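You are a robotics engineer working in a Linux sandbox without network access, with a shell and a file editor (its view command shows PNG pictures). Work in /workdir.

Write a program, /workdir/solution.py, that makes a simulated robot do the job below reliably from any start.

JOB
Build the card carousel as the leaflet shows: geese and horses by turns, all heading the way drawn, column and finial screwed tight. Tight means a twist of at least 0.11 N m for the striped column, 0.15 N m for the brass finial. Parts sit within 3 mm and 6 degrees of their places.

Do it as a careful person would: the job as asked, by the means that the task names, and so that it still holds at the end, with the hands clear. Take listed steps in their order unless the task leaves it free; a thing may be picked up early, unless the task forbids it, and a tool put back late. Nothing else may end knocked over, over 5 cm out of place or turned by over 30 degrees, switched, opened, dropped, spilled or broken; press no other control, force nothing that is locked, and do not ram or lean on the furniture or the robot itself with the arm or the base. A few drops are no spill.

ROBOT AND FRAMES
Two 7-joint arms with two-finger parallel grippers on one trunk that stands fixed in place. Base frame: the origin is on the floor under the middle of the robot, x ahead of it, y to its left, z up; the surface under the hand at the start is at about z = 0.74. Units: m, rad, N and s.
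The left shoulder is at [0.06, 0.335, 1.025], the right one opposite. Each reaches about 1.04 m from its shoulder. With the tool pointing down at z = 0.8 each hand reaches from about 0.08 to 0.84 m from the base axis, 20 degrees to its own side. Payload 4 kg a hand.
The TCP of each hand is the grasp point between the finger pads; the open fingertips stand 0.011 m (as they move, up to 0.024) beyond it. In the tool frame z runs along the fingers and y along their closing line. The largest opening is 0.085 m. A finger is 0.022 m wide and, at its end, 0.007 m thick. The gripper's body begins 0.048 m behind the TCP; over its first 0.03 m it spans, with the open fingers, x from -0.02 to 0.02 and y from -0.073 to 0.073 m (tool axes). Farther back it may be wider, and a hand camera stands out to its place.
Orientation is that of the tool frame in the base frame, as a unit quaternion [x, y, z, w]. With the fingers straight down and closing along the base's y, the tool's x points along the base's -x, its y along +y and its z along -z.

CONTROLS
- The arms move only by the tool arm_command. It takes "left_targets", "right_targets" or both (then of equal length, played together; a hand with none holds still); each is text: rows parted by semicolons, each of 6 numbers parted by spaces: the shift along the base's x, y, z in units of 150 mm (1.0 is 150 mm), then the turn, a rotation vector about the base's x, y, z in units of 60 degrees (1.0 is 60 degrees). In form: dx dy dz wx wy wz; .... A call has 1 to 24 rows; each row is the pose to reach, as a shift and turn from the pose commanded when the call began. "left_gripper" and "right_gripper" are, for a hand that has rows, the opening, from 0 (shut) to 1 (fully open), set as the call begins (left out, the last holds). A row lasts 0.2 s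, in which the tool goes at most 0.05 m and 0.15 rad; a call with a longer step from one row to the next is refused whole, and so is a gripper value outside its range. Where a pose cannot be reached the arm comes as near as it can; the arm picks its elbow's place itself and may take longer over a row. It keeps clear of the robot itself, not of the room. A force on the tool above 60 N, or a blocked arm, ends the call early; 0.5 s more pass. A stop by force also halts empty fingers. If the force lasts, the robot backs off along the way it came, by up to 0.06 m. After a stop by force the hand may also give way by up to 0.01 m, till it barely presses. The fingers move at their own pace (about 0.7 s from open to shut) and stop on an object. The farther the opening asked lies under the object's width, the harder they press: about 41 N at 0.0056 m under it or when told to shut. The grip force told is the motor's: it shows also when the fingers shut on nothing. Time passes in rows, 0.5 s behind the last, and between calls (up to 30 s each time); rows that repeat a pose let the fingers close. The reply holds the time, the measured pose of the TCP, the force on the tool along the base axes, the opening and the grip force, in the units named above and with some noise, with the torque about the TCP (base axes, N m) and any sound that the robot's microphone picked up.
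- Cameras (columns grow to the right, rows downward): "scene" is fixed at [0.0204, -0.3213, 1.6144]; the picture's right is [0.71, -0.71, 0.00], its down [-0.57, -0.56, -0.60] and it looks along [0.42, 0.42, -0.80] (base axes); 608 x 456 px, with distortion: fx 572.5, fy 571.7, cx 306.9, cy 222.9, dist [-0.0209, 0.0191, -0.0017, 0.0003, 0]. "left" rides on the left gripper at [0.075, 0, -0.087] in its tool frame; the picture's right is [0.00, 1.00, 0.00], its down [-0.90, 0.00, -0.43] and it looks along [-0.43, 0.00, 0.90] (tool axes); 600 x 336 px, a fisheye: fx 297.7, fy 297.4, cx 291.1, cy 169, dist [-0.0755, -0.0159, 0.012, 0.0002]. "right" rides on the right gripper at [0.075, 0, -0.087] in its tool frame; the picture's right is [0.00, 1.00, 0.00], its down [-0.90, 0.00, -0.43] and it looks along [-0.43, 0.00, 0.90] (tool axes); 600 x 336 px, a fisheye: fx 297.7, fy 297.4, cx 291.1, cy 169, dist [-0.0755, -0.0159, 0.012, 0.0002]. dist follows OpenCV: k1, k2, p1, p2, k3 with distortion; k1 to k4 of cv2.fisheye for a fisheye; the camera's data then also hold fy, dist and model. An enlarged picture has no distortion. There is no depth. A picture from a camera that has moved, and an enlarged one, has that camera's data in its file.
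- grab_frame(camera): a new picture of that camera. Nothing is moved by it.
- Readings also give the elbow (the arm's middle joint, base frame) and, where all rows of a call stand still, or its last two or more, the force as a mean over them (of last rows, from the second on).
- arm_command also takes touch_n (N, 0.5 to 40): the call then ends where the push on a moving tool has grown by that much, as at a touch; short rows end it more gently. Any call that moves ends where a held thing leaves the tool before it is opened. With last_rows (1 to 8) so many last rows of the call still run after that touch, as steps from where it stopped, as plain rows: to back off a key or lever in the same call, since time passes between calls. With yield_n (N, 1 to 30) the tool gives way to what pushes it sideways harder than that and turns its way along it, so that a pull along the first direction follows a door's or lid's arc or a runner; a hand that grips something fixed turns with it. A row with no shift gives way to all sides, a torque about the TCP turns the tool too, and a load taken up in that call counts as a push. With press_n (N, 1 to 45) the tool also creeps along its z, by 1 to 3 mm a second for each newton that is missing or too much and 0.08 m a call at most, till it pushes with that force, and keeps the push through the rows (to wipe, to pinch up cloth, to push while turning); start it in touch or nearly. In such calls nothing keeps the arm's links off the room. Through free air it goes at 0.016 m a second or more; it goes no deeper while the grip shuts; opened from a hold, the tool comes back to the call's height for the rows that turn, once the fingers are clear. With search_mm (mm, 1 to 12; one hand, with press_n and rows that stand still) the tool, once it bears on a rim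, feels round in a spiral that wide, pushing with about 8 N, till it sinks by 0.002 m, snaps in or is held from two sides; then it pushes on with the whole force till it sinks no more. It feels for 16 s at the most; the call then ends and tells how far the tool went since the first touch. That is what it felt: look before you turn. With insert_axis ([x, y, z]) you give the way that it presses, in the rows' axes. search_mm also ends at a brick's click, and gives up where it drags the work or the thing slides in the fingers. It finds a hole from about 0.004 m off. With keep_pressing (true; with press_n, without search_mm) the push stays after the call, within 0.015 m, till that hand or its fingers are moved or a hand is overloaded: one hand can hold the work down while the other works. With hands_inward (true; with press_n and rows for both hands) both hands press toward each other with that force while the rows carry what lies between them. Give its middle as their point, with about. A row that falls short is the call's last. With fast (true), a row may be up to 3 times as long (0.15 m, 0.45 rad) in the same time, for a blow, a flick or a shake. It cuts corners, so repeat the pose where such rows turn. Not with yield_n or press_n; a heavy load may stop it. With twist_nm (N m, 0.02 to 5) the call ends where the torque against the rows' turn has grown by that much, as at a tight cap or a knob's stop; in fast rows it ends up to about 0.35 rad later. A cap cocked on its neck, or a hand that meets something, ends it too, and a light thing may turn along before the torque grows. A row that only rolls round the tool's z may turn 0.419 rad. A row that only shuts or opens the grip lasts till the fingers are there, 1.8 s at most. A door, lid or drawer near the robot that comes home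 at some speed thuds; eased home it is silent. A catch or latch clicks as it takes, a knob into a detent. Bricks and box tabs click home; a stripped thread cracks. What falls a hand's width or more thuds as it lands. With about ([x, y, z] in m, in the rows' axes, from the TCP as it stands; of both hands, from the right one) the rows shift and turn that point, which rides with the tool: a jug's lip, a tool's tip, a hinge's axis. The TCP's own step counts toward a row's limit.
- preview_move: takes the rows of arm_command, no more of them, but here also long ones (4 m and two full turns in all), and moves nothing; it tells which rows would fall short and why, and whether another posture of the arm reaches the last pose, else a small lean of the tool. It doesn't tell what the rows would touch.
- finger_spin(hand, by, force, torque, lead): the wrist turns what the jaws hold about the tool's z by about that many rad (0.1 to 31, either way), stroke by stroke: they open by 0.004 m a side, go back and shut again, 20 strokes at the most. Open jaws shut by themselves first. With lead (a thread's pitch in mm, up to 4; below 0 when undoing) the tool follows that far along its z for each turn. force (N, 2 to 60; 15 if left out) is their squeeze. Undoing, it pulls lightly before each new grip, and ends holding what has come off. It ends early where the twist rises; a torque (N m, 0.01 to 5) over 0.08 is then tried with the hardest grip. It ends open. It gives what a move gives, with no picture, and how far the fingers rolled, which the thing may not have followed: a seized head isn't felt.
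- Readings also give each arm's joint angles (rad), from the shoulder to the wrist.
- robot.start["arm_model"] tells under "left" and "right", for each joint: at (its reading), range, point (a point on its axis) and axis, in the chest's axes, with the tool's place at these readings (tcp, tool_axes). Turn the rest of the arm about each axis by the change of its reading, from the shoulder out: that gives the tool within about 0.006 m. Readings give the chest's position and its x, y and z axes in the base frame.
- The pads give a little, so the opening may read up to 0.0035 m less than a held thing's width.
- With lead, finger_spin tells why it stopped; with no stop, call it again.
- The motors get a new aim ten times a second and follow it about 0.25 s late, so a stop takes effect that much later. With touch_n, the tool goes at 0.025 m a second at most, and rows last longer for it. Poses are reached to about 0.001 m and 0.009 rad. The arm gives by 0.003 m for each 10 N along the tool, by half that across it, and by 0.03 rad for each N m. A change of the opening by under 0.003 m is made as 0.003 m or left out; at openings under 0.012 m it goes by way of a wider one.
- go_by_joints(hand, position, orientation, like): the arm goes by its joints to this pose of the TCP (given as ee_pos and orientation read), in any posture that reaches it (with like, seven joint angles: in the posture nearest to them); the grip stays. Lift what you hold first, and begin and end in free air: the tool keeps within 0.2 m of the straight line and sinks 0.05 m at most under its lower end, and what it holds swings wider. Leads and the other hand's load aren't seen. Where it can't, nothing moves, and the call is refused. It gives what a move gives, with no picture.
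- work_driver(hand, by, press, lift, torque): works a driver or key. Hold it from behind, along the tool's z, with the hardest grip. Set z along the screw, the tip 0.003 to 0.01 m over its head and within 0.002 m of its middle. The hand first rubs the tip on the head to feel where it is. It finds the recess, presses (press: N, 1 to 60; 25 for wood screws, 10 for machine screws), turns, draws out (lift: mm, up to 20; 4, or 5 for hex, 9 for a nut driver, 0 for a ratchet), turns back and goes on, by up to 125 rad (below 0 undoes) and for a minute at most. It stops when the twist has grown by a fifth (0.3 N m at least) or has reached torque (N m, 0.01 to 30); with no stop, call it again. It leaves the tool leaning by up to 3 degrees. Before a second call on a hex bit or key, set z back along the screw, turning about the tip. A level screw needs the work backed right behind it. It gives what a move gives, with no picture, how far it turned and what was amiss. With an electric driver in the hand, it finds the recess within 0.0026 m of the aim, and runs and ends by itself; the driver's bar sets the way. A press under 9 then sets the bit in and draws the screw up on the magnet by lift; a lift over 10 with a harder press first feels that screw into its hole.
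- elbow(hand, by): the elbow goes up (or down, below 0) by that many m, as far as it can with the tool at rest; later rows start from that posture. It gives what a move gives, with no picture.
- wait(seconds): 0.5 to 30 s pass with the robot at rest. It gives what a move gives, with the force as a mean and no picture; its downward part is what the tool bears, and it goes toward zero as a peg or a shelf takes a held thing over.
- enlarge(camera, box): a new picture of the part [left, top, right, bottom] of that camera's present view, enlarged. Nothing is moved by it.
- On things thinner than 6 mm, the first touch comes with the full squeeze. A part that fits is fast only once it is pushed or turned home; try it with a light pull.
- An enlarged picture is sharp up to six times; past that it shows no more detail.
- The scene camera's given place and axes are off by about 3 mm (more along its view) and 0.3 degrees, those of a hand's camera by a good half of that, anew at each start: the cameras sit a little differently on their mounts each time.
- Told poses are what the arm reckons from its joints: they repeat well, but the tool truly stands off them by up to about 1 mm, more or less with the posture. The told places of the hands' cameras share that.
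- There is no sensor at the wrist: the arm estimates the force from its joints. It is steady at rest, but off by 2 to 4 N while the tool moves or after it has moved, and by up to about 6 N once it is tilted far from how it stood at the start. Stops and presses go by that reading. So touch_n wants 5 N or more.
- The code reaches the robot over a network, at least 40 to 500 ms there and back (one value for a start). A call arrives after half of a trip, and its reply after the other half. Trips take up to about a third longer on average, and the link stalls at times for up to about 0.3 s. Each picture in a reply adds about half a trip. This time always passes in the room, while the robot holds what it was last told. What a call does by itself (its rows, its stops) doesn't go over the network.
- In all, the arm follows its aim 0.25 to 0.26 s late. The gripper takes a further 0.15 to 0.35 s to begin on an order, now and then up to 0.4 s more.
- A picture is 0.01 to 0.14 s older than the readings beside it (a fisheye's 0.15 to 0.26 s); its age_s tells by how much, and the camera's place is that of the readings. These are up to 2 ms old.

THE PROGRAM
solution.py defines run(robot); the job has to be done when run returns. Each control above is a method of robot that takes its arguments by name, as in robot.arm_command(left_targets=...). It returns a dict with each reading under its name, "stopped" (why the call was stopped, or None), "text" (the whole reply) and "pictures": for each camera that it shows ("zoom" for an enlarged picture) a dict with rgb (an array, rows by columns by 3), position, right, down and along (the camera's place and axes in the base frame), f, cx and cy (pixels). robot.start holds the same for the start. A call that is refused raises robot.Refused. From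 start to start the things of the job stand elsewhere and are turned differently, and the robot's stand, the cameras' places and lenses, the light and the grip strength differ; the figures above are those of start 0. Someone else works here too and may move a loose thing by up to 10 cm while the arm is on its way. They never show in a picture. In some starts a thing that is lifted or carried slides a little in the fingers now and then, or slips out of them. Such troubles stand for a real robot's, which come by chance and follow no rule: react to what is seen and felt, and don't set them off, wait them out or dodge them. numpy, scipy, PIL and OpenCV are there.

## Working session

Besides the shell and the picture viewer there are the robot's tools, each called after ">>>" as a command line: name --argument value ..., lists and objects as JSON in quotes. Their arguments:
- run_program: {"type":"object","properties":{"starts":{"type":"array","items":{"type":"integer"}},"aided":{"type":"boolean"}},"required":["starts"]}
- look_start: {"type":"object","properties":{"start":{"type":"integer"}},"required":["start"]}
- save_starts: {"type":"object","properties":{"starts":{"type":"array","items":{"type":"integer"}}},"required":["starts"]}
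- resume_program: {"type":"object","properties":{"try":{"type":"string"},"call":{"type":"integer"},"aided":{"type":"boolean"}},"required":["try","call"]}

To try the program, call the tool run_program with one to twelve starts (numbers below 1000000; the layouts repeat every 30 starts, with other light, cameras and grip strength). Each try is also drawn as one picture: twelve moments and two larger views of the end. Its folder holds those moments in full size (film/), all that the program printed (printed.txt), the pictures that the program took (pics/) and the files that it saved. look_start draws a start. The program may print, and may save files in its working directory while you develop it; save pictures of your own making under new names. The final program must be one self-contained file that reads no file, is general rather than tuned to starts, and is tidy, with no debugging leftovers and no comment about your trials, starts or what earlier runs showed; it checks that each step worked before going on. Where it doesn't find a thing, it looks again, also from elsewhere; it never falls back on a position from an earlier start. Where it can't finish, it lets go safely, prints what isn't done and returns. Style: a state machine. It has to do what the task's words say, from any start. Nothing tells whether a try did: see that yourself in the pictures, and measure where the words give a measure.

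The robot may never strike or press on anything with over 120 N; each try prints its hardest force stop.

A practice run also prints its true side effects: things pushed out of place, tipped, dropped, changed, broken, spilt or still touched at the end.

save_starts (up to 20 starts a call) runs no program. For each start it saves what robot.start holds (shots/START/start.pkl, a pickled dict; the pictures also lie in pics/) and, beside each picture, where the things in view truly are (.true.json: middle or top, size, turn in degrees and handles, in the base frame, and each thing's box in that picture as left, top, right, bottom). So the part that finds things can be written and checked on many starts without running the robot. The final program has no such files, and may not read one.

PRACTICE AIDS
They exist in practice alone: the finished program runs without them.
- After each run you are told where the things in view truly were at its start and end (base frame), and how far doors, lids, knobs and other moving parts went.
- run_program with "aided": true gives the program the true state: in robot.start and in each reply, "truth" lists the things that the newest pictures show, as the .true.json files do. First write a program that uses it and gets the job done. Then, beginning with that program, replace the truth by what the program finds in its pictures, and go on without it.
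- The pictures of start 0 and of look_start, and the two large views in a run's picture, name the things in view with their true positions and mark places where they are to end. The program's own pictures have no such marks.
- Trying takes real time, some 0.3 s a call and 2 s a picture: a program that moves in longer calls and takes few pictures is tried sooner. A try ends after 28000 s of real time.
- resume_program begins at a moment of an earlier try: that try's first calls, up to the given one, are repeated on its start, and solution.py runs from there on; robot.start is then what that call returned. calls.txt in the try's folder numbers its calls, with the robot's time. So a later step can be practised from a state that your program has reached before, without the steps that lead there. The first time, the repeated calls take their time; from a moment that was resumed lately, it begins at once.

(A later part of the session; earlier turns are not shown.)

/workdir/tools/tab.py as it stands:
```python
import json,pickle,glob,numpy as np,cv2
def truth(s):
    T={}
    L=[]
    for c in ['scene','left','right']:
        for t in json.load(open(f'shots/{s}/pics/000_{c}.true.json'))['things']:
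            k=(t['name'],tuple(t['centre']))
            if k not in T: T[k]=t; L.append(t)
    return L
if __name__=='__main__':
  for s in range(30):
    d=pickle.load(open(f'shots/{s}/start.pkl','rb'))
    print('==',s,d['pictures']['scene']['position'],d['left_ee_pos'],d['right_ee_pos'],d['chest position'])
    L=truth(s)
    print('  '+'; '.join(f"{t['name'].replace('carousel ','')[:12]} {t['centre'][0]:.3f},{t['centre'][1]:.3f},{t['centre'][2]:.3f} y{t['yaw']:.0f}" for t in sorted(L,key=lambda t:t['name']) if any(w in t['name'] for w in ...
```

```bash
cd /workdir && cat src/40_plan.py src/45_eyes.py
```

```text
# ---------------------------------------------------------------- plans

HOVER = 25 * MM


def cheapest(options, further_cost, confirm, tries=40):
    """Of options (cost, ...), the one whose cost plus its further cost is least and that is confirmed, or None.

    Further costs are worked out only as far as is needed, and so many options are put to the test at the most.
    """
    heap = [(cost, k, False, option) for k, (cost, *option) in enumerate(options)]
    heapify(heap)
    while heap and heap[0][0] < np.inf and tries:
        cost, k, complete, option = heappop(heap)
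        if not complete:
            heappush(heap, (cost + further_cost(*option), k, True, option))
        elif confirm(*option):
            return (cost, *option)
        tries -= complete
    return None


def tightness(gap, least, easy):
    """The cost of passing something at this distance."""
    return np.inf if gap < least else 2 * max(0.0, (easy - gap) / (easy - least)) ** 2


def detour(hand, pose):
    return 0.5 * np.linalg.norm(pose.p - hand.pose.p, axis=-1) + 0.04 * turn_between(pose, hand.pose)


def over(tool, opening, top, margin=HOVER):
    """The tool's pose drawn back from a thing with this top, till the fingers are above it by the margin."""
    lowest = tool.point(np.concatenate(finger_surfaces(opening)))[:, 2].min()
    return tool.shifted((top + margin - lowest) * way_out(tool))


class Pilot:
    """Moves the hands through free air, one at a time and with the other one out of the way."""

    def __init__(self, hands, room):
        self.hands, self.room = hands, room

    def other(self, hand):
        return self.hands[hand is self.hands[0]]

    def bulk(self, hand):
        """Points on the hand and on what it holds, in the tool's axes."""
        points, load = hand_surface(round(hand.width, 3)), self.room.load_of(hand)
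        return np.concatenate([points, load.pose(Pose()).point(load.part.kind.surface)]) if load else points

    def reaches(self, hand, pose, *onward):
        """Whether the arm gets to this pose, and from there straight to the onward ones."""
        self.park(self.other(hand))
        return any(hand.can_follow(hand.way(hand.pose, pose, straighten=share), *onward) for share in (0, 1))

    def travel(self, hand, goal, opening=None):
        self.park(self.other(hand))
        if opening and abs(hand.width - opening) > 2 * MM:
            hand.grip(opening)
        self.go(hand, goal)

    def park(self, hand):
        if np.linalg.norm(hand.pose.p - hand.rest.p) > 10 * MM:
            self.go(hand, hand.rest)

    def go(self, hand, goal):
        """Up, across and down to the goal, as low and as straight as is clear and within reach."""
        start, points = hand.pose, self.bulk(hand)
        if min(self.room.gap(goal.shifted(rise * EZ).point(points)) for rise in np.arange(0, 0.1, 0.015)) < 2 * MM:
            raise Trouble(f"no room for the {hand.side} hand")
        aside = heading(bearing(goal.p - start.p) + np.pi / 2)
        bows = [(0.0, 0 * EZ, 0), (0.2, 0 * EZ, 1), (0.5, 0.08 * EZ, 1), (0.9, 0.16 * EZ, 1)]
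        bows += [(0.2 + 4 * abs(k), k * aside, 0.5) for k in (-0.2, -0.1, 0.1, 0.2)]
        options = [(4 * rise + cost, *(Pose(at_height(p.p, max(p.p[2], min(start.p[2], goal.p[2]) + rise)), p.R)
                                       for p in (start, goal)), bow, straighten)
                   for rise in np.arange(0, 0.3, 0.02) for cost, bow, straighten in bows]

        def further_cost(*option):
            way = hand.way(*option)
            effort = hand.effort(way, 1.3).max()
            clear = effort < np.inf and all(
                pose.point(points)[:, 2].min() > MAT_Z + 10 * MM and self.room.gap(pose.point(points)) > 14 * MM
                for pose in [way[0]] + thinned(way, 0.02, 0.1))
            return 0.3 * effort if clear else np.inf

        choice = cheapest(options, further_cost, lambda *option: hand.can_follow(hand.way(*option), goal))
        if not choice:
            raise Trouble(f"no clear way for the {hand.side} hand")
        way = hand.way(*choice[1:])
        if way.p[0, 2] > start.p[2] + 0.1 * MM:
            hand.move(way[0])
            way = hand.way(hand.pose, *choice[2:])
        hand.follow(way)
        if way.p[-1, 2] > goal.p[2] + 0.1 * MM:
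            hand.move(goal)


class Planner:
    """Chooses hands, grips, places and viewpoints that the arms reach with room to spare."""

    def __init__(self, pilot):
        self.pilot, self.hands, self.room = pilot, pilot.hands, pilot.room
        self.random = np.random.default_rng(0)
        self.doubt = 0.0  # how readily the cheapest choice is passed over

    def choose(self, options, further_cost, confirm):
        return cheapest([(cost - self.doubt * self.random.gumbel(), *option) for cost, *option in options],
                        further_cost, confirm)

    def access(self, part, pose, grip):
        """The cost of bringing an open hand down to a part at this pose, and away again."""
        on_shaft = not part.kind.foot and level_distance(pose.p, self.room.carousel.p) < 10 * MM
        without = [part] + (self.room.mounted() if on_shaft else [])
        tool = pose @ grip.tool
        points = tool.point(hand_surface(grip.opening))
        if self.room.over_floor(points) < -0.3 * MM:
            return np.inf
        gap = min(self.room.gap(points + rise * way_out(tool), without) for rise in (0, 0.015, 0.035, 0.06))
        bumps = sum(np.linalg.norm(tool.p - bump.p) < 6 * MM and turn_between(tool, bump) < 20 * DEG for bump in self.room.bumps)
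        return tightness(gap, 0.5 * MM, 14 * MM) + 2 * MM / (gap + 0.1 * MM) + 2 * bumps

    def place(self, hand, part, grip, places, previews=40):
        """The best of the places (cost, pose) for a part that is held like this, as (cost, pose)."""
        tools = Pose.stack([pose for _, pose in places]) @ grip.tool
        rise = np.clip(part.kind.mouth + 40 * MM - places[0][1].p[2], 0.1 if part.kind in FIGURES else 0.05, 0.1) * EZ
        effort = np.maximum(hand.effort(tools), hand.effort(tools.shifted(rise)))
        if part.kind.foot:
            effort[tools.R[:, 2, 2] > -np.cos(50 * DEG)] = np.inf  # the camera would be too low to see the seat

        def confirm(pose):
            return not previews or self.pilot.reaches(hand, pose.shifted(rise) @ grip.tool, pose @ grip.tool)

        return cheapest([(cost + e, pose) for (cost, pose), e in zip(places, effort)],
                        lambda pose: self.access(part, pose, grip), confirm, max(previews, 1))

    def transfer(self, part, places):
        """The best way to take a part to one of the places, as (cost, hand, grip); None if there is none."""
        def further_cost(hand, grip):
            cost = self.access(part, part.pose, grip)
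            place = cost < np.inf and self.place(hand, part, grip, places, previews=0)
            return cost + place[0] if place else np.inf

        def confirm(hand, grip):
            tool = part.pose @ grip.tool
            return (self.pilot.reaches(hand, over(tool, grip.opening, part.top, 2 * HOVER), tool)
                    and self.place(hand, part, grip, places, previews=3))

        choices = part.kind.lying_grips if part.lying else part.kind.grips
        if not places or not choices:
            return None
        tools, options = Pose.stack([part.pose @ grip.tool for grip in choices]), []
        for hand in self.hands:
            costs = np.maximum(hand.effort(tools), hand.effort(tools.shifted(0.08 * EZ))) + 0.3 * detour(hand, tools)
            options += [(cost + grip.dislike, hand, grip) for cost, grip in zip(costs, choices)]
        return self.choose(options, further_cost, confirm)

    def way_stations(self, part):
        """Places on the mat for a part that cannot go to its seat in one grip: upright, or else laid handily."""
        kind = part.kind
        spots = [] if kind.foot else self.room.free_spots(part, kind.radius + 30 * MM)[:14]
        places = [(0.02 * k, Pose(spot).spun(yaw)) for k, spot in enumerate(spots) for yaw in degrees(0, 360, 20)]
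        for spot in self.room.free_spots(part, kind.size + 20 * MM)[:12] if part.lying else []:
            for pose in kind.fallen(30 * DEG, (MAT_Z + 2 * MM,)):
                steep = Pose(spot, tool_axes(bearing(pose.R[:, 2]), -45 * DEG))
                cramped = tightness(self.room.gap(steep.point(hand_surface(20 * MM)), [part]), 4 * MM, 20 * MM)
                places.append((2.5 + cramped + min(hand.effort(steep) for hand in self.hands), pose.shifted(at_height(spot, 0))))
        return places

    def turning(self, parts, angle):
        """The best way to turn one of these mounted parts about the carousel's axis, as (cost, hand, part, grip)."""
        def poses(part, grip):
            tool = part.pose @ grip.tool
            arc = [tool.turned(a * EZ, self.room.carousel.p) for a in np.linspace(0, angle, 9)]
            return [over(tool, grip.opening, part.top)] + arc

        return self.choose([(grip.dislike + hand.effort(Pose.stack(poses(part, grip))).max(), hand, part, grip)
                            for hand in self.hands for part in parts for grip in part.kind.grips
                            if part.kind.foot or not grip.dislike],
                           lambda hand, part, grip: self.access(part, part.pose, grip),
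                           lambda hand, part, grip: self.pilot.reaches(hand, *poses(part, grip)))

    def viewpoint(self, hands, target, size, part=None, unlike=None, yaws=degrees(0, 360, 15), tilts=(-15, 0, 12, 25)):
        """The best hand and pose from which to look at the target point, as (cost, hand, pose).

        It suits the part, if one is given, and differs well from the view given as unlike.
        """
        def further_cost(hand, pose):
            sight_line = line((pose @ CAMERA).p, target, 24)[:-2, 0]
            in_the_way = part and self.room.gap(sight_line, [part]) < 8 * MM
            return tightness(self.room.gap(pose.point(self.pilot.bulk(hand))), 15 * MM, 30 * MM) + (1.0 if in_the_way else 0.0)

        sight = CAMERA.R @ unit([0, -0.14, 1])
        poses = [Pose(target, tool_axes(yaw, tilt * DEG)) @ Pose(-CAMERA.p - (size + 0.16 + farther) * sight)
                 for yaw in yaws for tilt in tilts for farther in (0, 0.05)]
        stacked = Pose.stack(poses)
        costs = 2 * np.linalg.norm(stacked.p - target, axis=1)
        if part:
            _, across, along = np.abs((stacked.R @ sight) @ part.pose.R).T
            costs += 6 * np.maximum(0, along - np.cos(28 * DEG)) ** 0.5
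            if part.kind.period == 2 * np.pi:
                costs += (2 if unlike else 4) * np.maximum(0, 0.6 - across)
        if unlike:
            costs += 30 * np.maximum(0, (stacked.R @ sight) @ unit(target - unlike.eye) - np.cos(35 * DEG))
        return self.choose([(cost, hand, pose) for hand in hands
                            for cost, pose in zip(costs + hand.effort(stacked) + detour(hand, stacked), poses)],
                           further_cost, self.pilot.reaches)

    def sighting(self, axes, target):
        """A pose from which the target point is seen past the load, with these axes if that can be."""
        hand, points = self.room.load.hand, self.pilot.bulk(self.room.load.hand)
        ahead, aside = (0.03, 0.45) if self.room.load.part.kind.radius > 40 * MM else (-0.12, 0.25)
        poses = [Pose(target, axes).spun(yaw) @ Pose(-CAMERA.p - distance * sight) for yaw in degrees(-90, 91, 30)
                 for sight in unit([(ahead, aside, 1), (ahead, -aside, 1)]) for distance in np.arange(0.13, 0.36, 0.015)]
        stacked = Pose.stack(poses)
        costs = (hand.effort(stacked) + 0.3 * detour(hand, stacked) + 1.5 * turn_between(stacked, Pose(R=axes))
                 + 8 * np.linalg.norm((stacked @ CAMERA).p - target, axis=1))
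        return self.choose(zip(costs, poses), lambda pose: tightness(self.room.gap(pose.point(points)), 18 * MM, 25 * MM),
                           lambda pose: self.pilot.reaches(hand, pose))

    def station(self, hand, camera, tilt):
        """A pose with the camera at this point, turned as nearly away from the robot as the arm likes."""
        options = [(0.15 * a ** 2, Pose(camera, tool_axes(np.pi + a, tilt)) @ Pose(-CAMERA.p)) for a in degrees(-60, 61, 15)]
        return cheapest(options, hand.effort, lambda pose: self.pilot.reaches(hand, pose))


# ---------------------------------------------------------------- looking

SURVEY_STATIONS = [(0.42, 0.17, 0), (0.42, 0.17, -25), (0.58, 0.17, -30), (0.50, 0.36, -25)]  # x, |y|, tilt
GLIMPSED, SEEN, FIGURE_SEEN, WELL_SEEN = 0.33, 0.45, 0.58, 0.7  # shares of an outline that have an edge on them


class Eyes:
    """Looks with the hands' cameras, and keeps up to date where things are thought to be."""

    def __init__(self, planner):
        self.planner, self.pilot, self.hands, self.room = planner, planner.pilot, planner.hands, planner.room
        self.surveys = 0
        self.views = []  # of the last survey, each with the hand that took it

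    def overlook(self):
        """Takes whole pictures of the table with the free hands, each time from other places."""
        free = [hand for hand in self.hands if not self.room.load_of(hand)]
        elsewhere = 0.04 * min(self.surveys, 1) * heading(2.4 * self.surveys)
        self.surveys, self.views = self.surveys + 1, []
        for hand in free:
            sides = (hand.sense,) if len(free) == 2 else (hand.sense, -0.5 * hand.sense)
            for x, y, tilt in [(x, side * y, tilt) for side in sides for x, y, tilt in SURVEY_STATIONS]:
                choice = self.planner.station(hand, elsewhere + [x, y, 1.12], tilt * DEG)
                if choice:
                    self.pilot.travel(hand, choice[1])
                    if hand.width < FULL_OPENING - 3 * MM:
                        hand.grip(FULL_OPENING)
                    self.views.append((hand, hand.glance()))

    def read_views(self, sought):
        if not self.views:
            raise Trouble("no hand gets a view of the table")
        casts = {hand: colour_cast([view for other, view in self.views if other is hand]) for hand in dict(self.views)}
        for hand, view in self.views:
            view.set_mount(hand.mount_error)
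        self.room.read(Survey([view for _, view in self.views], [casts[hand] for hand, _ in self.views]), sought)

    def calibrate(self, hand):
        """Looks at the base from all sides, to learn how the camera sits on this hand."""
        base, views, poses = self.room.parts[0], [], []
        top = base.pose.point(BASE_HEIGHT * EZ)
        around = bearing(top - SHOULDER[hand.side]) + hand.sense * degrees(40, 321, 56)
        for yaw, tilts in zip(around, 3 * [(0, -15), (25, 12, 0)]):
            choice = self.planner.viewpoint([hand], top, 0.05, yaws=yaw + degrees(-20, 21, 10), tilts=tilts)
            if choice:
                self.pilot.travel(hand, choice[2])
                views.append(hand.look(top, BASE_RADIUS + 12 * MM))
                pose, support = find(views[-1:], base_shape, base.pose, leeway(9, 9, 7, (0.6, 0.6, 0)))
                if support < SEEN:
                    raise Trouble("the base is not where it was seen")
                poses.append(pose)
        if len(views) < 3:
            raise Trouble(f"the {hand.side} hand cannot look at the base from enough sides")
        self.room.move_carousel(Pose(at_height(hand.calibrate(views, base_shape, poses, MAT_Z).p, 0)))

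    def from_two_sides(self, part, size):
        """Enlarged pictures of all within this size about a part's middle; a mounted one's carousel is measured too."""
        hands, views = self.hands, []
        while len(views) < 2:
            choice = self.planner.viewpoint(hands, part.middle, size, part, views and views[0])
            if not choice:
                raise Trouble(f"no hand can look at the {part.kind.name}")
            _, hand, pose = choice
            self.pilot.travel(hand, pose)
            if part.mounted and not views:
                self.locate_carousel(hand)
            hands = [hand]
            views.append(hand.look(part.middle, size + (8 if part.mounted else 20) * MM))
        return views

    @staticmethod
    def fit_best(views, kind, guesses, pose, support):
        """Tries to better a fit from one guess after another, until the part is well seen."""
        for guess, spans in guesses:
            if support < WELL_SEEN:
                found = find(views, kind.shape, guess, spans, guess @ Pose(kind.middle))
                pose, support = found if found[1] > support else (pose, support)
        return pose, support

    @staticmethod
    def fit_freely(views, kind, pose, support):
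        """From the best fit of a part as it ought to stand, the same or a clearly better one in any attitude."""
        spans = leeway(4, 4, 5, (8, 8, 6 if kind.period else 0))
        while True:
            free, free_support = find(views, kind.shape, pose, spans, pose @ Pose(kind.middle))
            if free_support < support + 0.08:
                return pose, support
            pose, support = free, free_support

    def examine(self, part):
        """Measures a loose part that has been spotted; returns whether it is there."""
        kind, views = part.kind, self.from_two_sides(part, part.kind.size)
        pose, support = self.fit_best(views, kind, kind.guesses(part.pose), part.pose, 0.0)
        pose, support = self.fit_freely(views, kind, *self.fit_best(views, kind, kind.second_guesses(pose), pose, support))
        rivals = [fit(views, other.shape, pose, leeway(1, 1, 1), pose)[1] for other in FIGURES
                  if kind in FIGURES and other is not kind]
        if support < (max(FIGURE_SEEN, *rivals) if rivals else SEEN):
            return False
        part.pose = pose
        self.room.fit_leaflet_behind(part)
        return True

    def inspect(self, part):
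        """Where a mounted part truly is; None if it is not seen near its seat."""
        kind, views = part.kind, self.from_two_sides(part, part.kind.size)
        lean = 6 if kind.foot else 0
        spans = leeway(2, 2, 0, (lean, lean if kind is FLAG else 0, 6 if kind.period else 0))
        pose, support = self.fit_freely(views, kind, *find(views, kind.shape, part.pose, spans, part.pose @ Pose(5 * MM * EZ)))
        return pose if support > GLIMPSED else None

    def doubtful_figures(self):
        """The mounted figures that are not plainly seen to stand upright."""
        views = self.from_two_sides(self.room.mounted(COLUMN)[0], BASE_RADIUS + 10 * MM)
        fits = {part: find(views, part.kind.shape, part.pose, leeway(1, 1, 0, (6, 0, 0)), part.pose @ Pose(5 * MM * EZ))
                for part in self.room.mounted(*FIGURES)}
        return [part for part, (pose, support) in fits.items() if support < 0.4 or pose.lean > UPRIGHT]

    def last_look(self, hand, part):
        """Measures once more where a part is, from right above it.

        Of a flat part that is seen edge on, only the place and heading of its plane are measured.
        """
        kind, view = part.kind, hand.look(part.middle, part.kind.size + 12 * MM)
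        frame = Pose(part.middle).spun(bearing(hand.pose.R[:, 1]) - np.pi / 2)
        spans = leeway(0 if kind.foot and not part.lying else 5, 5, 0, (0, 0, 4 if kind.period or part.lying else 0))
        pose, support = find([view], kind.shape, part.pose, spans, frame)
        if support < GLIMPSED:
            raise Trouble(f"the {kind.name} is not where it was seen")
        part.pose = pose

    def look_past_load(self, hand, point, radius):
        view, load = hand.look(point, radius), self.room.load_of(hand)
        if load:
            view.blind(load.pose(view.tool).point(load.part.kind.surface))
        return view

    def locate_carousel(self, hand):
        """Measures where the carousel stands and how its deck is turned."""
        widest = self.room.widest()
        disc = self.room.carousel.shifted(widest.seat * EZ)
        view = self.look_past_load(hand, disc.point(10 * MM * EZ), CANOPY_RADIUS + 15 * MM)
        pose, support = find([view], self.room.carousel_shape(), disc, leeway(9, 9, 0, (0, 0, 29 if widest is DECK else 0)))
        if support < GLIMPSED:
            raise Trouble("the carousel is not where it was seen")
        self.room.move_carousel(pose.shifted(-widest.seat * EZ))

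    def sight(self, mouth):
        """Looks past the load at the carousel; mouth is where the load must go in, in the carousel's frame."""
        room, load = self.room, self.room.load
        choice = self.planner.sighting((room.carousel @ mouth @ load.grip.tool).R, at_height(room.carousel.p, mouth.p[2]))
        if not choice:
            raise Trouble(f"the carousel cannot be seen past the {load.part.kind.name}")
        self.pilot.travel(load.hand, choice[1])
        self.locate_carousel(load.hand)
        if load.part.kind not in FIGURES:
            if not self.measure_mouth(self.look_past_load(load.hand, room.carousel.point(mouth.p), 20 * MM), mouth, 3):
                raise Trouble(f"the place for the {load.part.kind.name} is not seen")

    def measure_mouth(self, view, mouth, span):
        """Corrects the carousel's place by the shaft's tip, hole or slot that the load must meet, if that is seen."""
        due = self.room.carousel @ mouth
        pose, support = find([view], self.room.load.part.kind.socket, due, leeway(span, span))
        if support > 0.5:
            self.room.move_carousel(self.room.carousel.shifted(pose.p - due.p))
        return support > 0.5

    def measure_foot(self, mouth):
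        """Measures the foot of a slim load and the mouth below it, from one place."""
        load = self.room.load
        kind, view = load.part.kind, load.hand.look(load.pose().p - 8 * MM * EZ, 25 * MM)
        self.measure_mouth(view, mouth, 1.6)
        if load.taken_lying:
            self.measure_load()
        else:
            self.note_load(view, *find([view], kind.foot, load.pose(view.tool), leeway(12, 2.5), blank=kind.beyond_foot))

    def measure_load(self):
        """Measures how the load sits in the fingers."""
        load = self.room.load
        kind, view = load.part.kind, load.hand.look(load.pose().point(load.part.kind.middle), load.part.kind.size + 10 * MM)
        pads = view.tool @ Pose(10 * MM * EZ)
        askew = 4 if kind.foot else 0.6
        found = find([view], kind.shape, load.pose(view.tool), leeway(4, 0.8, 2, (askew, 3, askew - 0.6)), pads)
        if found[1] < WELL_SEEN:
            slid = find([view], kind.shape, load.pose(view.tool), leeway(8, 0.8, 10, (askew, 15, askew - 0.6)), pads)
            found = slid if slid[1] > found[1] + 0.08 else found
        self.note_load(view, *found)

    def note_load(self, view, pose, support):
        if support < GLIMPSED:
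            raise Trouble(f"the {self.room.load.part.kind.name} is not seen in the fingers")
        self.room.load.place_at(pose, view.tool)
```

```bash
cd /workdir && cat src/50_job.py; cat tools/devhook.py tools/sol.sh tools/offjob.py
```

```text
# ---------------------------------------------------------------- the job

class State(Enum):
    SURVEY = auto()
    CALIBRATE = auto()
    FIND = auto()
    PICK = auto()
    RELAY = auto()
    MOUNT = auto()
    SCREW = auto()
    CHECK = auto()
    STRAIGHTEN = auto()
    TURN_DECK = auto()
    REVIEW = auto()
    RECOVER = auto()
    FINISH = auto()
    DONE = auto()


PROBES = millimetres((0, 0, 0), (0, 0, 0), (1.8, 0, 0), (-1.8, 0, 0), (0, 1.3, 0), (0, -1.3, 0), (3.5, 0, 0), (-3.5, 0, 0))
STROKE, SHORT_STROKE, SNUG, PRESS = 180 * DEG, 24 * DEG, 8 * DEG, 4.0
TROUBLES_PER_STEP, RELAYS_PER_STEP, STRAIGHTENINGS_PER_PART = 10, 10, 3


class Job:
    def __init__(self, robot):
        self.link = Link(robot)
        self.hands = [Hand(self.link, side) for side in ("left", "right")]
        self.room = Room()
        self.pilot = Pilot(self.hands, self.room)
        self.planner = Planner(self.pilot)
        self.eyes = Eyes(self.planner)
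        self.calibrated = self.reviewed = False
        self.part = None  # the part of this step, once it is chosen
        self.troubles, self.relays, self.misses, self.straightenings = Counter(), Counter(), Counter(), Counter()
        self.state = State.SURVEY

    @property
    def step(self):
        return len(STEPS) - len(self.room.to_do())

    def run(self):
        while self.state is not State.DONE:
            self.planner.doubt = 0.04 * self.troubles[self.step]
            try:
                self.state = getattr(self, self.state.name.lower())()
            except Trouble as trouble:
                print(f"{self.state.name}: {trouble}")
                self.troubles[self.step] += 1
                self.state = State.RECOVER if self.troubles[self.step] < TROUBLES_PER_STEP else State.FINISH

    def pending(self):
        """The state in which the job goes on."""
        if not self.calibrated:
            return State.CALIBRATE
        if self.room.load:
            return State.RELAY if self.room.load.taken_lying and not self.room.load.part.kind.foot else State.MOUNT
        self.part = self.part or next((part for part in self.room.mounted() if not part.checked), None)
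        if self.part and self.part.mounted:
            return State.SCREW if self.part.kind.twist and not self.part.tight else State.CHECK
        if not self.room.to_do():
            return State.FINISH
        return State.REVIEW if self.room.to_do()[0] is CANOPY and not self.reviewed else State.FIND

    # ------------------------------------------------------------ states

    def survey(self):
        """Looks over the whole table."""
        self.eyes.overlook()
        self.eyes.read_views(self.part)
        return self.pending()

    def calibrate(self):
        """Learns how each camera sits on its hand, and reads the survey anew with that."""
        for hand in self.hands:
            self.eyes.calibrate(hand)
        self.calibrated, self.room.mat, self.room.holders = True, None, []
        self.eyes.read_views(self.part)
        return State.FIND

    def find(self):
        """Takes a close look where the survey has spotted the next part, until it is found."""
        room = self.room
        if not self.part or not self.part.pose:
            self.part = min(room.loose(self.part.kind if self.part else room.to_do()[0]),
                            key=lambda part: level_distance(part.pose.p, room.carousel.p) if part.pose else np.inf)
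        part = self.part
        while part.pose and not self.eyes.examine(part):
            room.blanks.append(part.middle)
            part.pose = room.leads.pop(0) if room.leads else None
        if not part.pose:
            raise Trouble(f"the {part.kind.name} is not in sight")
        fell, room.leads, room.blanks, room.left_at = room.left_at is not None, [], [], None
        if fell and part.kind is CANOPY and level_distance(part.pose.p, room.carousel.p) > CANOPY_RADIUS:
            self.part = None
            return State.REVIEW
        return State.PICK

    def pick(self):
        """Takes the part with a grip that also suits its seat, or else a place on the way there."""
        part, kind, planner = self.part, self.part.kind, self.planner
        direct = (kind.foot or not part.lying) and planner.transfer(part, self.room.places(kind, part.lying))
        if not direct and kind in FIGURES and (not part.lying or self.relays[self.step] % 4):
            if planner.transfer(part, [(0.0, part.pose)]):
                return State.TURN_DECK
        plan = direct or planner.transfer(part, planner.way_stations(part))
        if not plan:
            raise Trouble(f"no hand can get at the {kind.name}")
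        _, hand, grip = plan
        self.reach_for(hand, part, grip)
        self.take_hold(hand, grip)
        self.room.load = Load(hand, part, grip, part.pose)
        closing = hand.pose.R[:, 1]
        self.room.load.place_at(part.pose.shifted(dot(hand.pose.p - part.middle, closing) * closing))
        on_axis_of_carousel = level_distance(part.pose.p, self.room.carousel.p) < 10 * MM
        self.rise(hand, (HOVER + (kind.mouth - part.pose.p[2] if on_axis_of_carousel else 0)) * EZ, 4 * MM)
        return State.MOUNT if direct else State.RELAY

    def relay(self):
        """Sets the part down so that the next grip is a better one."""
        load = self.room.load
        self.relays[self.step] += 1
        choice = self.planner.place(load.hand, load.part, load.grip, self.planner.way_stations(load.part) + [(5.0, load.source)])
        if not choice or self.relays[self.step] > RELAYS_PER_STEP:
            raise Trouble(f"the {load.part.kind.name} cannot be brought to its seat")
        self.set_down(choice[1])
        return State.FIND

    def mount(self):
        """Puts the part in the hand onto the carousel."""
        room, load = self.room, self.room.load
        hand, part, kind = load.hand, load.part, load.part.kind
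        choice = self.planner.place(hand, part, load.grip, room.places(kind, load.taken_lying))
        if not choice:
            return State.RELAY
        seat = room.carousel.inverse() @ choice[1]
        mouth, rest = (Pose(at_height(seat.p, z), seat.R) for z in (kind.mouth, kind.seat + kind.thread))
        self.eyes.sight(mouth)
        load.goal = room.carousel @ rest
        self.pilot.travel(hand, room.carousel @ mouth.shifted(HOVER * EZ) @ load.grip.tool)
        if kind.foot:
            self.eyes.measure_foot(mouth)
        else:
            self.eyes.measure_load()
        self.line_up(room.carousel @ mouth @ Pose(PROBES[self.misses[part] % len(PROBES)]))
        foot = self.lower_to(rest.p[2], lightly=kind in FIGURES)
        if foot.p[2] < (mouth.p[2] + rest.p[2]) / 2:
            if room.is_seat(kind, room.carousel @ rest):
                room.add_to_carousel(part, room.carousel @ rest)
            else:
                part.pose = room.left_at = room.carousel @ rest
            self.let_go()
            return self.pending()
        on_rim = foot.p[2] < kind.mouth + 10 * MM
        if on_rim:
            load.place_at(Pose(at_height(foot.p, kind.mouth), foot.R))  # the rim tells the foot's true height
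        self.rise(hand, HOVER * EZ, 4 * MM)
        self.misses[part] += 1
        if self.misses[part] % 4 == 0 or not on_rim:
            raise Trouble(f"the {kind.name} does not go into its seat")
        return State.MOUNT

    def screw(self):
        """Turns the part clockwise, stroke by stroke, until there have been three signs that it is tight."""
        part, kind = self.part, self.part.kind
        choice = self.planner.turning([part], -STROKE - SNUG)
        if not choice:
            raise Trouble(f"no hand can turn the {kind.name}")
        _, hand, _, grip = choice
        self.reach_for(hand, part, grip)
        start, signs = part.pose @ grip.tool, 0
        for _ in range(24):
            ahead = THREAD_TURNS - SHORT_STROKE / 2 - part.turned
            turned, stopped, twist = self.stroke(hand, grip, np.clip(ahead, SHORT_STROKE, STROKE))
            more = stopped + (twist > kind.twist + 0.02) + (twist > 2 * kind.twist)
            part.turned, signs = part.turned + turned, signs + more if more or ahead < 0 else 0
            if signs >= 3:
                part.pose, part.tight = Pose(at_height(self.room.carousel.p, kind.seat), part.pose.R), True
                self.clear_of(hand, part)
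                return State.CHECK
            hand.roll(turned, 0.4)
            hand.move(start)
        raise Trouble(f"the {kind.name} does not get tight")

    def check(self):
        """Looks whether the part sits in its place."""
        part = self.part
        pose = self.eyes.inspect(part)
        if not pose or np.linalg.norm(pose.p - part.pose.p) > 2.5 * MM or pose.lean > 5.5 * DEG:
            if not part.tight:
                part.pose = self.room.left_at = pose or part.pose
                part.mounted = False
            raise Trouble(f"the {part.kind.name} does not sit in its place")
        if part.kind in FIGURES and pose.lean > UPRIGHT and self.straightenings[part] < STRAIGHTENINGS_PER_PART:
            return State.STRAIGHTEN
        part.checked, self.part = True, None
        return self.pending()

    def straighten(self):
        """Pinches a figure that leans in its slot, which draws it upright."""
        self.straightenings[self.part] += 1
        self.lead_round([self.part], 0.0)
        return State.CHECK

    def turn_deck(self):
        """Turns the deck by one of its figures, to bring the free seats within reach."""
        self.relays[self.step] += 1
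        to_the_robot = min((wrap(np.pi - bearing(place.p - self.room.carousel.p))
                            for _, place in self.room.places(self.part.kind, self.part.lying)), key=abs)
        angle = np.copysign(45 * DEG, to_the_robot)
        if self.relays[self.step] > RELAYS_PER_STEP or not self.lead_round(self.room.mounted(*FIGURES), angle):
            raise Trouble(f"no seat for the {self.part.kind.name} is within reach")
        return State.FIND

    def review(self):
        """Looks at all figures once more, before the canopy covers them."""
        for part in self.eyes.doubtful_figures():
            part.checked = False
        self.reviewed = True
        return self.pending()

    def recover(self):
        """Frees the hands, and has everything looked at anew."""
        load = self.room.load
        if load and not load.hand.holds(load.grip):
            over_its_goal = load.goal and level_distance(load.pose().p, load.goal.p) < 15 * MM
            load.part.pose, self.room.left_at, self.room.load = None, load.goal if over_its_goal else load.pose(), None
        for hand in self.hands:
            hand.settle()
            if hand.pose.p[2] < 1.0:
                if not self.room.load_of(hand) and hand.reading("grasp_force") > 5:
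                    hand.grip(hand.width + 12 * MM)
                hand.shift(min(0.1, 1.02 - hand.pose.p[2]) * way_out(hand.pose), 0.012)
                hand.settle()
        return State.SURVEY

    def finish(self):
        """Puts down what is still held, clears the hands and tells what is not done."""
        undone = [kind.name for kind in self.room.to_do()]
        letting_go = [self.recover, self.give_back, self.drop_gently] if undone else []
        for action in letting_go + [partial(self.pilot.park, hand) for hand in self.hands]:
            try:
                action()
            except Trouble as trouble:
                print(f"FINISH: {trouble}")
        print("Not done: " + ", ".join(undone) if undone else "The carousel is built.")
        return State.DONE

    # ------------------------------------------------------------ handling

    @staticmethod
    def rise(hand, by, step):
        stopped = hand.shift(by, step)
        if stopped:
            raise Trouble(f"the {hand.side} hand was stopped on its way up: {stopped}")

    def clear_of(self, hand, part):
        self.rise(hand, over(hand.pose, hand.width, part.top).p - hand.pose.p, 0.012)

    def reach_for(self, hand, part, grip):
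        """Brings the open fingers round the part, after a last look from above."""
        self.pilot.travel(hand, over(part.pose @ grip.tool, grip.opening, part.top), grip.opening)
        self.eyes.last_look(hand, part)
        self.descend(hand, part, grip)

    def descend(self, hand, part, grip):
        goal = part.pose @ grip.tool
        hand.move(over(goal, grip.opening, part.top, 6 * MM))
        if hand.shift(goal.p - hand.pose.p, 4 * MM, touch_n=10) and hand.pose.p[2] > goal.p[2] + 1.5 * MM:
            self.room.bumps.append(goal)
            raise Trouble(f"the fingers met something on their way down to the {part.kind.name}")

    def take_hold(self, hand, grip):
        hand.grip(0.0)
        if not hand.holds(grip):
            raise Trouble(f"the fingers did not close on the {self.part.kind.name}")

    def lead_round(self, figures, angle):
        """Pinches one of these figures upright and leads it round by the angle; returns whether one was in reach."""
        choice = self.planner.turning(figures, angle)
        if choice:
            _, hand, figure, grip = choice
            grip = replace(grip, opening=grip.opening + 7 * MM)
            self.pilot.travel(hand, over(figure.pose @ grip.tool, grip.opening, figure.top), grip.opening)
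            self.eyes.locate_carousel(hand)
            self.descend(hand, figure, grip)
            self.take_hold(hand, grip)
            if angle:
                hand.roll(angle, 0.04, about=at_height(self.room.carousel.p - hand.pose.p, 0).tolist())
                self.room.move_carousel(self.room.carousel.spun(angle))
            hand.grip(grip.opening)
            self.clear_of(hand, figure)
        return bool(choice)

    def line_up(self, mouth):
        """Brings the load's foot down to just above this pose, correcting its way as it goes."""
        load = self.room.load
        for _ in range(7):
            foot = load.pose(load.hand.glance().tool)
            off, height = at_height(mouth.p - foot.p, 0), foot.p[2] - mouth.p[2]
            if height < 4.5 * MM and np.linalg.norm(off) < 0.6 * MM:
                return
            askew = turn_vector(mouth.R @ foot.R.T)
            askew = askew if np.linalg.norm(askew) > 0.7 * DEG else np.zeros(3)
            move = off + ((2.5 if 4.5 * MM < height < 12 * MM else 8) * MM - height) * EZ
            row = np.append(move - np.cross(askew, foot.p - load.hand.pose.p), askew)
            if load.hand.send([row * k / 4 for k in (1, 2, 3, 4, 4)], touch_n=9):
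                return

    def lower_to(self, z, lightly=False):
        """Lowers the load's foot to this height, or until it bears on something; returns the load's pose.

        Lightly, it ends a hair above that height: a push off the axis would rock the deck.
        """
        load, aim = self.room.load, z + (0.6 if lightly else -4) * MM
        for force in (6, 8):
            load.hand.shift((aim - load.pose().p[2]) * EZ, 1.3 * MM, touch_n=force)
            if not load.hand.holds(load.grip):
                raise Trouble(f"the {load.part.kind.name} has left the fingers")
            if load.pose().p[2] < z + 2 * MM:
                break
        return load.pose()

    def stroke(self, hand, grip, angle):
        """Grips, turns clockwise and lets go; returns the turn, whether a twist stopped it, and the twist at its end.

        Pressing down keeps the base from turning along. A stop by twist turns the hand back a little,
        so a short slow turn follows it.
        """
        self.take_hold(hand, grip)
        yaw = hand.pose.yaw
        stopped = bool(hand.roll(-angle, 0.16 if angle > SHORT_STROKE else 0.06, press_n=PRESS, twist_nm=0.25))
        if stopped:
            hand.roll(-SNUG, 0.04, press_n=PRESS)
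        loaded = hand.reading("ft_torque")[2]
        hand.grip(grip.opening)
        return wrap(yaw - hand.pose.yaw - angle / 2) + angle / 2, stopped, loaded - hand.reading("ft_torque")[2]

    def let_go(self):
        load, self.room.load = self.room.load, None
        load.hand.grip(load.grip.opening)
        self.clear_of(load.hand, load.part)

    def set_down(self, place):
        load = self.room.load
        self.pilot.travel(load.hand, place.shifted(HOVER * EZ) @ load.grip.tool)
        into_holder = load.part.kind.foot and not load.taken_lying
        if not into_holder:
            self.eyes.measure_load()
        self.line_up(place.shifted((TAB_LENGTH if into_holder else 3 * MM) * EZ))
        self.lower_to(place.p[2])
        load.part.pose = self.room.left_at = place
        self.let_go()

    def give_back(self):
        if self.room.load:
            self.set_down(self.room.load.source)

    def drop_gently(self):
        """Lowers a load that could not be given back onto whatever is below it, and lets go."""
        load = self.room.load
        if load:
            load.hand.settle()
            load.hand.shift(-self.room.over_floor(load.pose().point(load.part.kind.surface)) * EZ, 4 * MM, touch_n=6)
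            load.part.pose = load.pose()
            self.let_go()


def run(robot):
    Job(robot).run()
# development wrapper: logs, overlays, resume.
import sys,os,pickle,time,glob,io
sys.path.insert(0,'/workdir/tools')
import lib
from lib import *
np.set_printoptions(precision=1,suppress=True,linewidth=200)
KINDS={k.name:k for k in [BASE]+STEPS}
G=dict(n=0,calls=0,job=None,truth={},t0=time.time(),pics=True,stop=None,previews=0,after=None)
def log(*a):
    with open('log.txt','a') as f: print('[%d %.0fs]'%(G['calls'],time.time()-G['t0']),*a,file=f)
class P(pickle.Pickler):
    def persistent_id(s,o):
        if isinstance(o,Kind): return ('kind',o.name)
        if G['job'] is not None and o is G['job'].link.robot: return ('robot',0)
class U(pickle.Unpickler):
    def persistent_load(s,i): return KINDS[i[1]] if i[0]=='kind' else s.robot
def load(path,robot=None):
    u=U(open(path,'rb')); u.robot=robot; return u.load()
def dump(o,path): P(open(path,'wb')).dump(o)
def draw(v,shape,pose):
    im=np.nan_to_num(getattr(v,'raw',v.rgb)).astype(float); im[np.isnan(v.rgb[...,0])]*=[.6,.6,1.5]
    im=(255*(im.clip(0,255)/255)**.75).astype(np.uint8)[...,::-1].copy()
    for u in v.project(seen_outline(shape,pose,v)[:,0]): cv2.circle(im,tuple(int(x) for x in np.round(u*8).clip(-1e5,1e5)),9,(255,0,255),-1,cv2.LINE_AA,3)
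    return im
def freeze(view):
    v=View.__new__(View); v.__dict__.update(view.__dict__); v.nan=np.packbits(np.isnan(v.rgb[...,0])); v.rgb=None; v.raw=cv2.imencode('.png',v.raw)[1]; return v
def truth_of(kind,near):
    T=[t for t in G.get('last',[]) if t['name'].split()[-1]==kind.name]
    return min(T,key=lambda t:np.linalg.norm(np.array(t['centre'])-near)) if T else None
def tstr(kind,pose):
    m=pose.point(kind.middle); t=truth_of(kind,m)
    return '' if not t else 'TRUE d%s tilt %s yaw %s (est lean %.1f yaw %.0f)'%(((np.array(t['centre'])-m)*1000).round(),t['tilt'],t['yaw'],pose.lean/DEG,pose.yaw/DEG)
def cur():
    j=G['job']; return j.part.kind if j.part else (j.room.to_do()+[FLAG])[0]
def install():
    call0,view0,find0=Link.call,View.__init__,lib.find
    def vinit(s,*a): view0(s,*a); s.raw=s.rgb.astype(np.uint8)
    def find(views,shape,guess,spans,frame=None,blank=None):
        p,s=find0(views,shape,guess,spans,frame,blank); G['n']+=1; who=sys._getframe(1).f_code.co_name.replace('<dictcomp>','review'); f=guess
        kind=cur(); name='f%03d_%s_%s'%(G['n'],kind.name,who)
        log('  ',name,'sup %.2f'%s,'p',p.p*1000,'loc',(p.p-f.p)@f.R*1000,'rot',turn_vector(f.R.T@p.R)/DEG,tstr(kind,p) if shape is kind.shape or shape is kind.foot else '')
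        if G['pics']:
            cv2.imwrite(name+'.jpg',np.hstack([draw(v,shape,p) for v in views]),[1,88])
            if who!='fit_freely': pickle.dump(([freeze(v) for v in views],f,p,spans,frame,G.get('last')),open(name+'.pkl','wb'))
        return p,s
    def call(s,control,**a):
        if control!='preview_move': G['calls']+=1
        else: G['previews']+=1
        r=call0(s,control,**a); j=G['job']
        if control=='preview_move':
            if 'fall short' in r['text']: log('      preview',sys._getframe(2).f_code.co_name,[l[:150] for l in r['text'].split('\n') if 'fall short' in l])
            return r
        if r.get('pictures'): G['last']=r.get('truth') or []
        for t in r.get('truth') or []: G['truth'].setdefault(t['name'],[]).append((G['calls'],t))
        side='left' if 'left_targets' in a else 'right' if 'right_targets' in a else a.get('hand')
        opts={k:v for k,v in a.items() if 'targets' not in k and k not in('position','orientation','like')}
        extra=[l for l in r['text'].split('\n') if l and not l.startswith(('t:','left_','right_','chest','left joints','right joints','stopped'))] if side else []
        if side and (opts or r['stopped'] or extra):
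            log('     ',side[0],opts,'p',np.array(r[side+'_ee_pos'])*1000,'F',np.array(r[side+'_ft_force']),'Tz %.2f'%r[side+'_ft_torque'][2],'w %.1f g %.0f'%(r[side+'_width']*1000,r[side+'_grasp_force']),(r['stopped'] or '')[:90],[e[:140] for e in extra] or '',[(t['name'][-6:],t['yaw']) for t in r.get('truth') or [] if t['name'][-4:] in('nial','base','lumn')] if j.state is State.SCREW else '')
        if control=='grab_frame' and j.room.load and j.room.load.hand.side==a['camera']:
            ld=j.room.load; v=View(r['pictures'][a['camera']],ld.hand.mount_error)
            log('      glance foot',(ld.pose(v.tool).p*1000).round(2).tolist())
        if G['after']: G['after'](j,control,a,r)
        return r
    lib.find,Link.call,View.__init__=find,call,vinit
    for st in State:
        if st is State.DONE: continue
        def wrapped(s,f=getattr(Job,st.name.lower()),st=st):
            if s.state is not st: return f(s)
            log('==',st.name,cur().name,s.step,'t=%.0f'%s.link.readings['t'],'previews',G['previews'])
            if st in (State.FIND,State.FINISH) and s.step and G['truth']:
                T=[t for L in G['truth'].values() for c,t in L if c>G['calls']-8]; T={(t['name'],round(bearing(np.array(t['centre'])-s.room.carousel.p)*3/np.pi+.01)*(t['name'][9:12]!='dec')):t for t in T}
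                log('   truth',[(t['name'][9:12],round(t['centre'][2]*1000),t['tilt']) for t in T.values() if t['name'][9:12] in('goo','hor','dec') and level_distance(t['centre'],s.room.carousel.p)<.07])
            if G['stop'] and G['stop'](s): return State.DONE
            views=s.eyes.views; s.eyes.views=[] if s.calibrated else views; rd=s.link.readings; s.link.readings=None
            G['dump']=(G['calls'],G['previews'])
            dump(s,'state_%04d.pkl'%(G['calls']+G['previews'])); s.eyes.views=views; s.link.readings=rd
            try: return f(s)
            except Trouble as t: log('!! TROUBLE',t); raise
        setattr(Job,st.name.lower(),wrapped)
    rv=Eyes.read_views
    def read_views(s,*a):
        j=G['job']
        if G['pics']: pickle.dump([(h.side,v.raw,{k:x for k,x in v.__dict__.items() if k not in('rgb','raw')}) for h,v in s.views],open('views%d.pkl'%s.surveys,'wb'))
        if sum(j.troubles.values()):
            T={(t['name'],tuple(t['centre'])):t for L in G['truth'].values() for c,t in L if c>G['calls']-26}; pickle.dump(list(T.values()),open('truth%d.pkl'%s.surveys,'wb'))
            log('   TRUTH',[(t['centre'],t['yaw'],t['tilt']) for t in T.values() if t['name'].endswith(cur().name)])
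        rv(s,*a); log('   mat',s.room.mat.p*1000,round(s.room.mat.yaw/DEG),'leaflet',s.room.leaflet.p*1000,round(s.room.leaflet.yaw/DEG),'; '.join('%s %s'%(p.kind.name,(p.middle*1000).round() if p.pose else None) for p in s.room.parts if not p.mounted or p.kind is BASE))
    Eyes.read_views=read_views
    tr=Planner.transfer
    def transfer(s,part,places):
        r=tr(s,part,places)
        if r: t=part.pose@r[2].tool; log('   plan %.2f w%.0f o%.0f'%(r[0],r[2].width*1000,r[2].opening*1000),r[1].side,'z',t.R[:,2].round(2).tolist(),'x',t.R[:,0].round(2).tolist())
        return r
    Planner.transfer=transfer
install()
def make(robot,state=None):
    G.update(n=0,calls=0,previews=0,truth={},t0=time.time())
    if state:
        job=load(state,robot); job.link.readings=robot.start; G['calls']=int(state[-8:-4])
    else: job=Job(robot)
    G['job']=job
    if 't' not in robot.start or 'left_ee_pos' not in robot.start: job.link.call('wait',seconds=0.5)
    return job
def run(robot,state=None): make(robot,state).run()
def inject(plans):
    "opens the fingers once, at a random moment of carrying, in the given steps"
    start=int(os.getcwd().split('_start')[-1]); rnd=np.random.default_rng(start); todo={k:rnd.integers(0,4) for k in plans.get(start,[])}; send0=Hand.send
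    def send(s,rows,**o):
        j=G['job']; load=j.room.load_of(s)
        if load and not o and len(rows)>2 and j.state in(State.MOUNT,State.RELAY) and j.step in todo and sys._getframe(1).f_code.co_name=='follow':
            todo[j.step]-=1
            if todo[j.step]<0:
                del todo[j.step]; k=int(rnd.integers(1,len(rows))); send0(s,rows[:k]); log('DROP',load.part.kind.name,load.pose().p*1000)
                more=[np.append(r[:3]-rows[k-1][:3],np.zeros(3)) for r in rows[k:k+3]]
                send0(s,more,**{s.side+'_gripper':load.grip.opening/FULL_OPENING}); s.shift(.02*way_out(s.pose)); s.grip(0)
                return 'the held thing left the tool (injected)'
        return send0(s,rows,**o)
    Hand.send=send
#!/bin/bash
# sol.sh ["RUN/state.pkl ..."] [stop expr] [statement on job j]  -> dev stub (the state is chosen by the start's number)
cd /workdir; bash tools/build.sh
cat > solution.py <<F
import sys,os; sys.path.insert(0,'/workdir/tools')
import devhook
from lib import *
def run(robot):
    devhook.G['stop']=lambda j: ${2:-sum(j.troubles.values())>0}
    start=os.getcwd().split('_start')[-1]
    states=['/workdir/runs/'+s for s in "$1".split() if '_start%s/'%start in s]
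    j=devhook.make(robot,states[0] if states else None)
    ${3:-pass}
    j.run()
F
# loads a saved state for offline planning (previews stubbed)
import sys,os; sys.path.insert(0,'/workdir/tools'); os.chdir('/workdir')
from dry import *
KINDS={k.name:k for k in [BASE]+STEPS}
np.set_printoptions(precision=1,suppress=True,linewidth=200)
class U(pickle.Unpickler):
    def persistent_load(s,i): return KINDS[i[1]] if i[0]=='kind' else Robot(0)
def job_of(path):
    j=U(open('runs/'+path,'rb')).load(); j.link.readings=Robot(0).start
    for h in j.hands: put(h,h.rest)
    return j
```

```bash
cd /workdir && cat tools/dry.py; cat /tmp/old.txt | tail -n +18; ls runs/046_start58/*.pkl | grep state | head -30
```

```text
# planner feasibility on the true layouts (previews stubbed)
import sys,time,pickle; sys.path.insert(0,'/workdir/tools')
from lib import *
from tab import truth
import glob
def leaflets():
    L={}
    for s in range(30):
        for t in truth(s):
            if 'leaflet' in t['name']: L[s]=t
    for f in glob.glob('runs/01[56]_*/survey.pkl'):
        for o in pickle.load(open(f,'rb')):
            for t in o['truth']:
                if 'leaflet' in t['name']: L[int(f[-13:-11])%30]=t
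    return L
import os
if not os.path.exists('out/leaflets.pkl'): pickle.dump(leaflets(),open('out/leaflets.pkl','wb'))
LF=pickle.load(open('out/leaflets.pkl','rb'))
class Robot:
    def __init__(s,n): s.start=pickle.load(open(f'shots/{n}/start.pkl','rb'))
def put(h,pose):
    r=h.link.readings; r[h.side+'_ee_pos']=pose.p; r[h.side+'_orientation']=Rotation.from_matrix(pose.R).as_quat()
    q=list(r[h.side+'_joint angles']); q[6]=h.sense*h.posture(pose)[3]; r[h.side+'_joint angles']=q
WORST=[0]
def follow(h,way,step=0):
    WORST[0]=max(WORST[0],h.strain(way).max()); put(h,way[-1])
Hand.can_follow=lambda *a: True
Hand.follow=follow
def setup(n,flip=0,shift=0*EZ):
    job=Job(Robot(n)); room=job.room; T=truth(n); g=lambda w:[t for t in T if t['name'].split()[-1]==w]
    b=g('base')[0]; yaw=(b['yaw']+90)*DEG
    room.mat=Pose(at_height(b['centre'],MAT_Z)-0.055*heading(yaw)).spun(yaw)
    l=LF.get(n,dict(centre=np.array(b['centre'])+[0.28,0,0],yaw=-90)); ly=(l['yaw']+90)*DEG
    room.leaflet=Pose(at_height(l['centre'],TABLE_Z)-0.0975*heading(ly)).spun(ly)
    room.move_carousel(Pose(at_height(b['centre'],0)+shift))
    for kind in dict.fromkeys(STEPS):
        for part,t in zip(room.loose(kind),g(kind.name)):
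            part.pose=Pose(at_height(t['centre'],kind.rests[0])).spun(t['yaw']*DEG)
            if kind is FLAG: part.pose=part.pose@Pose(-0.0115*EX)
            if kind is COLUMN and t['tilt']>45: part.pose=Pose(t['centre']).spun(t['yaw']*DEG+flip*np.pi)@LAID@Pose(-kind.middle)
        if len(g(kind.name))<len(room.loose(kind)): print('missing',kind.name)
    room.holders=[Pose(at_height(p.pose.p,MAT_Z)) for p in room.parts if p.pose and p.kind in (WASHER,GOOSE,HORSE,FLAG)]
    for h in job.hands: put(h,h.rest)
    return job
class V: pass
def views(job,part,size):
    a=job.planner.viewpoint(job.hands,part.middle,size,part)
    if not a: return ' NOVIEW'
    job.pilot.travel(a[1],a[2]); v=V(); v.eye=(a[2]@CAMERA).p
    b=job.planner.viewpoint([a[1]],part.middle,size,part,v)
    if not b: return ' NOVIEW2'
    job.pilot.travel(b[1],b[2]); ang=np.arccos(unit(v.eye-part.middle)@unit((b[2]@CAMERA).p-part.middle))/DEG
    return ' ang%.0f'%ang if ang<30 else ''
def one(n,rng,shift=0*EZ,kinds=STEPS):
    job=setup(n%30,n//30,shift); room,pl=job.room,job.planner; out='%2d'%n; t0=time.process_time()
    for kind in kinds:
        c=[p for p in room.loose(kind) if p.pose]; WORST[0]=0
        if not c: continue
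        part=min(c,key=lambda p:level_distance(p.pose.p,room.carousel.p)); out+=' |'+kind.name[:3]
        try:
          for k in range(4):
            out+=views(job,part,kind.size)
            direct=not part.lying and pl.transfer(part,room.seats(kind))
            places=room.seats(kind) if direct else pl.way_stations(part)
            plan=direct or pl.transfer(part,places)
            if not plan: out+=' NOPLAN'; break
            c,h,grip=plan; job.pilot.travel(h,over(part.pose@grip.tool,grip.opening,part.top)); put(h,(part.pose@grip.tool).shifted(HOVER*EZ)); job.link.readings[h.side+'_width']=grip.width
            place=pl.place(h,part,grip,places)[1]; out+=' %s%.1f'%(h.side[0]+'R'*(kind is COLUMN and grip.width<.01)+'N'*(grip.opening-grip.width<.007),c)
            room.load=Load(h,part,grip,None)
            if direct:
                s=pl.sighting((place@grip.tool).R,at_height(room.carousel.p,kind.mouth))
                if not s: out+=' NOSIGHT'
                else: job.pilot.travel(h,s[1])
                job.pilot.travel(h,(place@grip.tool).shifted((kind.mouth-kind.seat+HOVER)*EZ))
                if kind is FLAG and abs(wrap(place.yaw-room.mat.yaw+np.pi/2))>.01: out+=' off%.0f'%(wrap(place.yaw-room.mat.yaw+np.pi/2)/DEG)
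            else: out+='^' if place.lean<1 else '_'; job.pilot.travel(h,(place@grip.tool).shifted(HOVER*EZ))
            part.pose=place; room.load=None; job.link.readings[h.side+'_width']=grip.opening; put(h,over(place@grip.tool,grip.opening,part.top))
            if direct:
                room.add_to_carousel(part,place)
                if kind.twist and not pl.turning([part],-STROKE-SNUG): out+=' NOTURN'
                out+=views(job,part,kind.size); break
        except Trouble as t: out+=' !'+str(t); room.load=None
        if WORST[0]>1.02: out+=' HIGH%.2f'%WORST[0]
        if kind is DECK: room.carousel=room.carousel.spun(rng.uniform(0,1.05))
    print(out,'%.0fs'%(time.process_time()-t0),flush=True)
if __name__=='__main__':
  rng=np.random.default_rng(0)
  for n in map(int,sys.argv[1:]) if sys.argv[1:] else range(60): one(n,rng)
52 _goose tilt 111 rank 0 (6s) d30 lean 90: 0.33 0.40 0.40 d[-30.  30.  -5.] tilt 68 13s
runs/046_start58/state_0000.pkl
runs/046_start58/state_0038.pkl
runs/046_start58/state_0044.pkl
runs/046_start58/state_0045.pkl
runs/046_start58/state_0079.pkl
runs/046_start58/state_0131.pkl
runs/046_start58/state_0139.pkl
runs/046_start58/state_0149.pkl
runs/046_start58/state_0167.pkl
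runs/046_start58/state_0177.pkl
runs/046_start58/state_0187.pkl
runs/046_start58/state_0197.pkl
runs/046_start58/state_0216.pkl
runs/046_start58/state_0226.pkl
runs/046_start58/state_0234.pkl
runs/046_start58/state_0235.pkl
runs/046_start58/state_0271.pkl
runs/046_start58/state_0282.pkl
runs/046_start58/state_0283.pkl
runs/046_start58/state_0317.pkl
runs/046_start58/state_0327.pkl
runs/046_start58/state_0328.pkl
runs/046_start58/state_0362.pkl
runs/046_start58/state_0372.pkl
runs/046_start58/state_0373.pkl
runs/046_start58/state_0407.pkl
runs/046_start58/state_0417.pkl
runs/046_start58/state_0418.pkl
runs/046_start58/state_0452.pkl
runs/046_start58/state_0463.pkl
```

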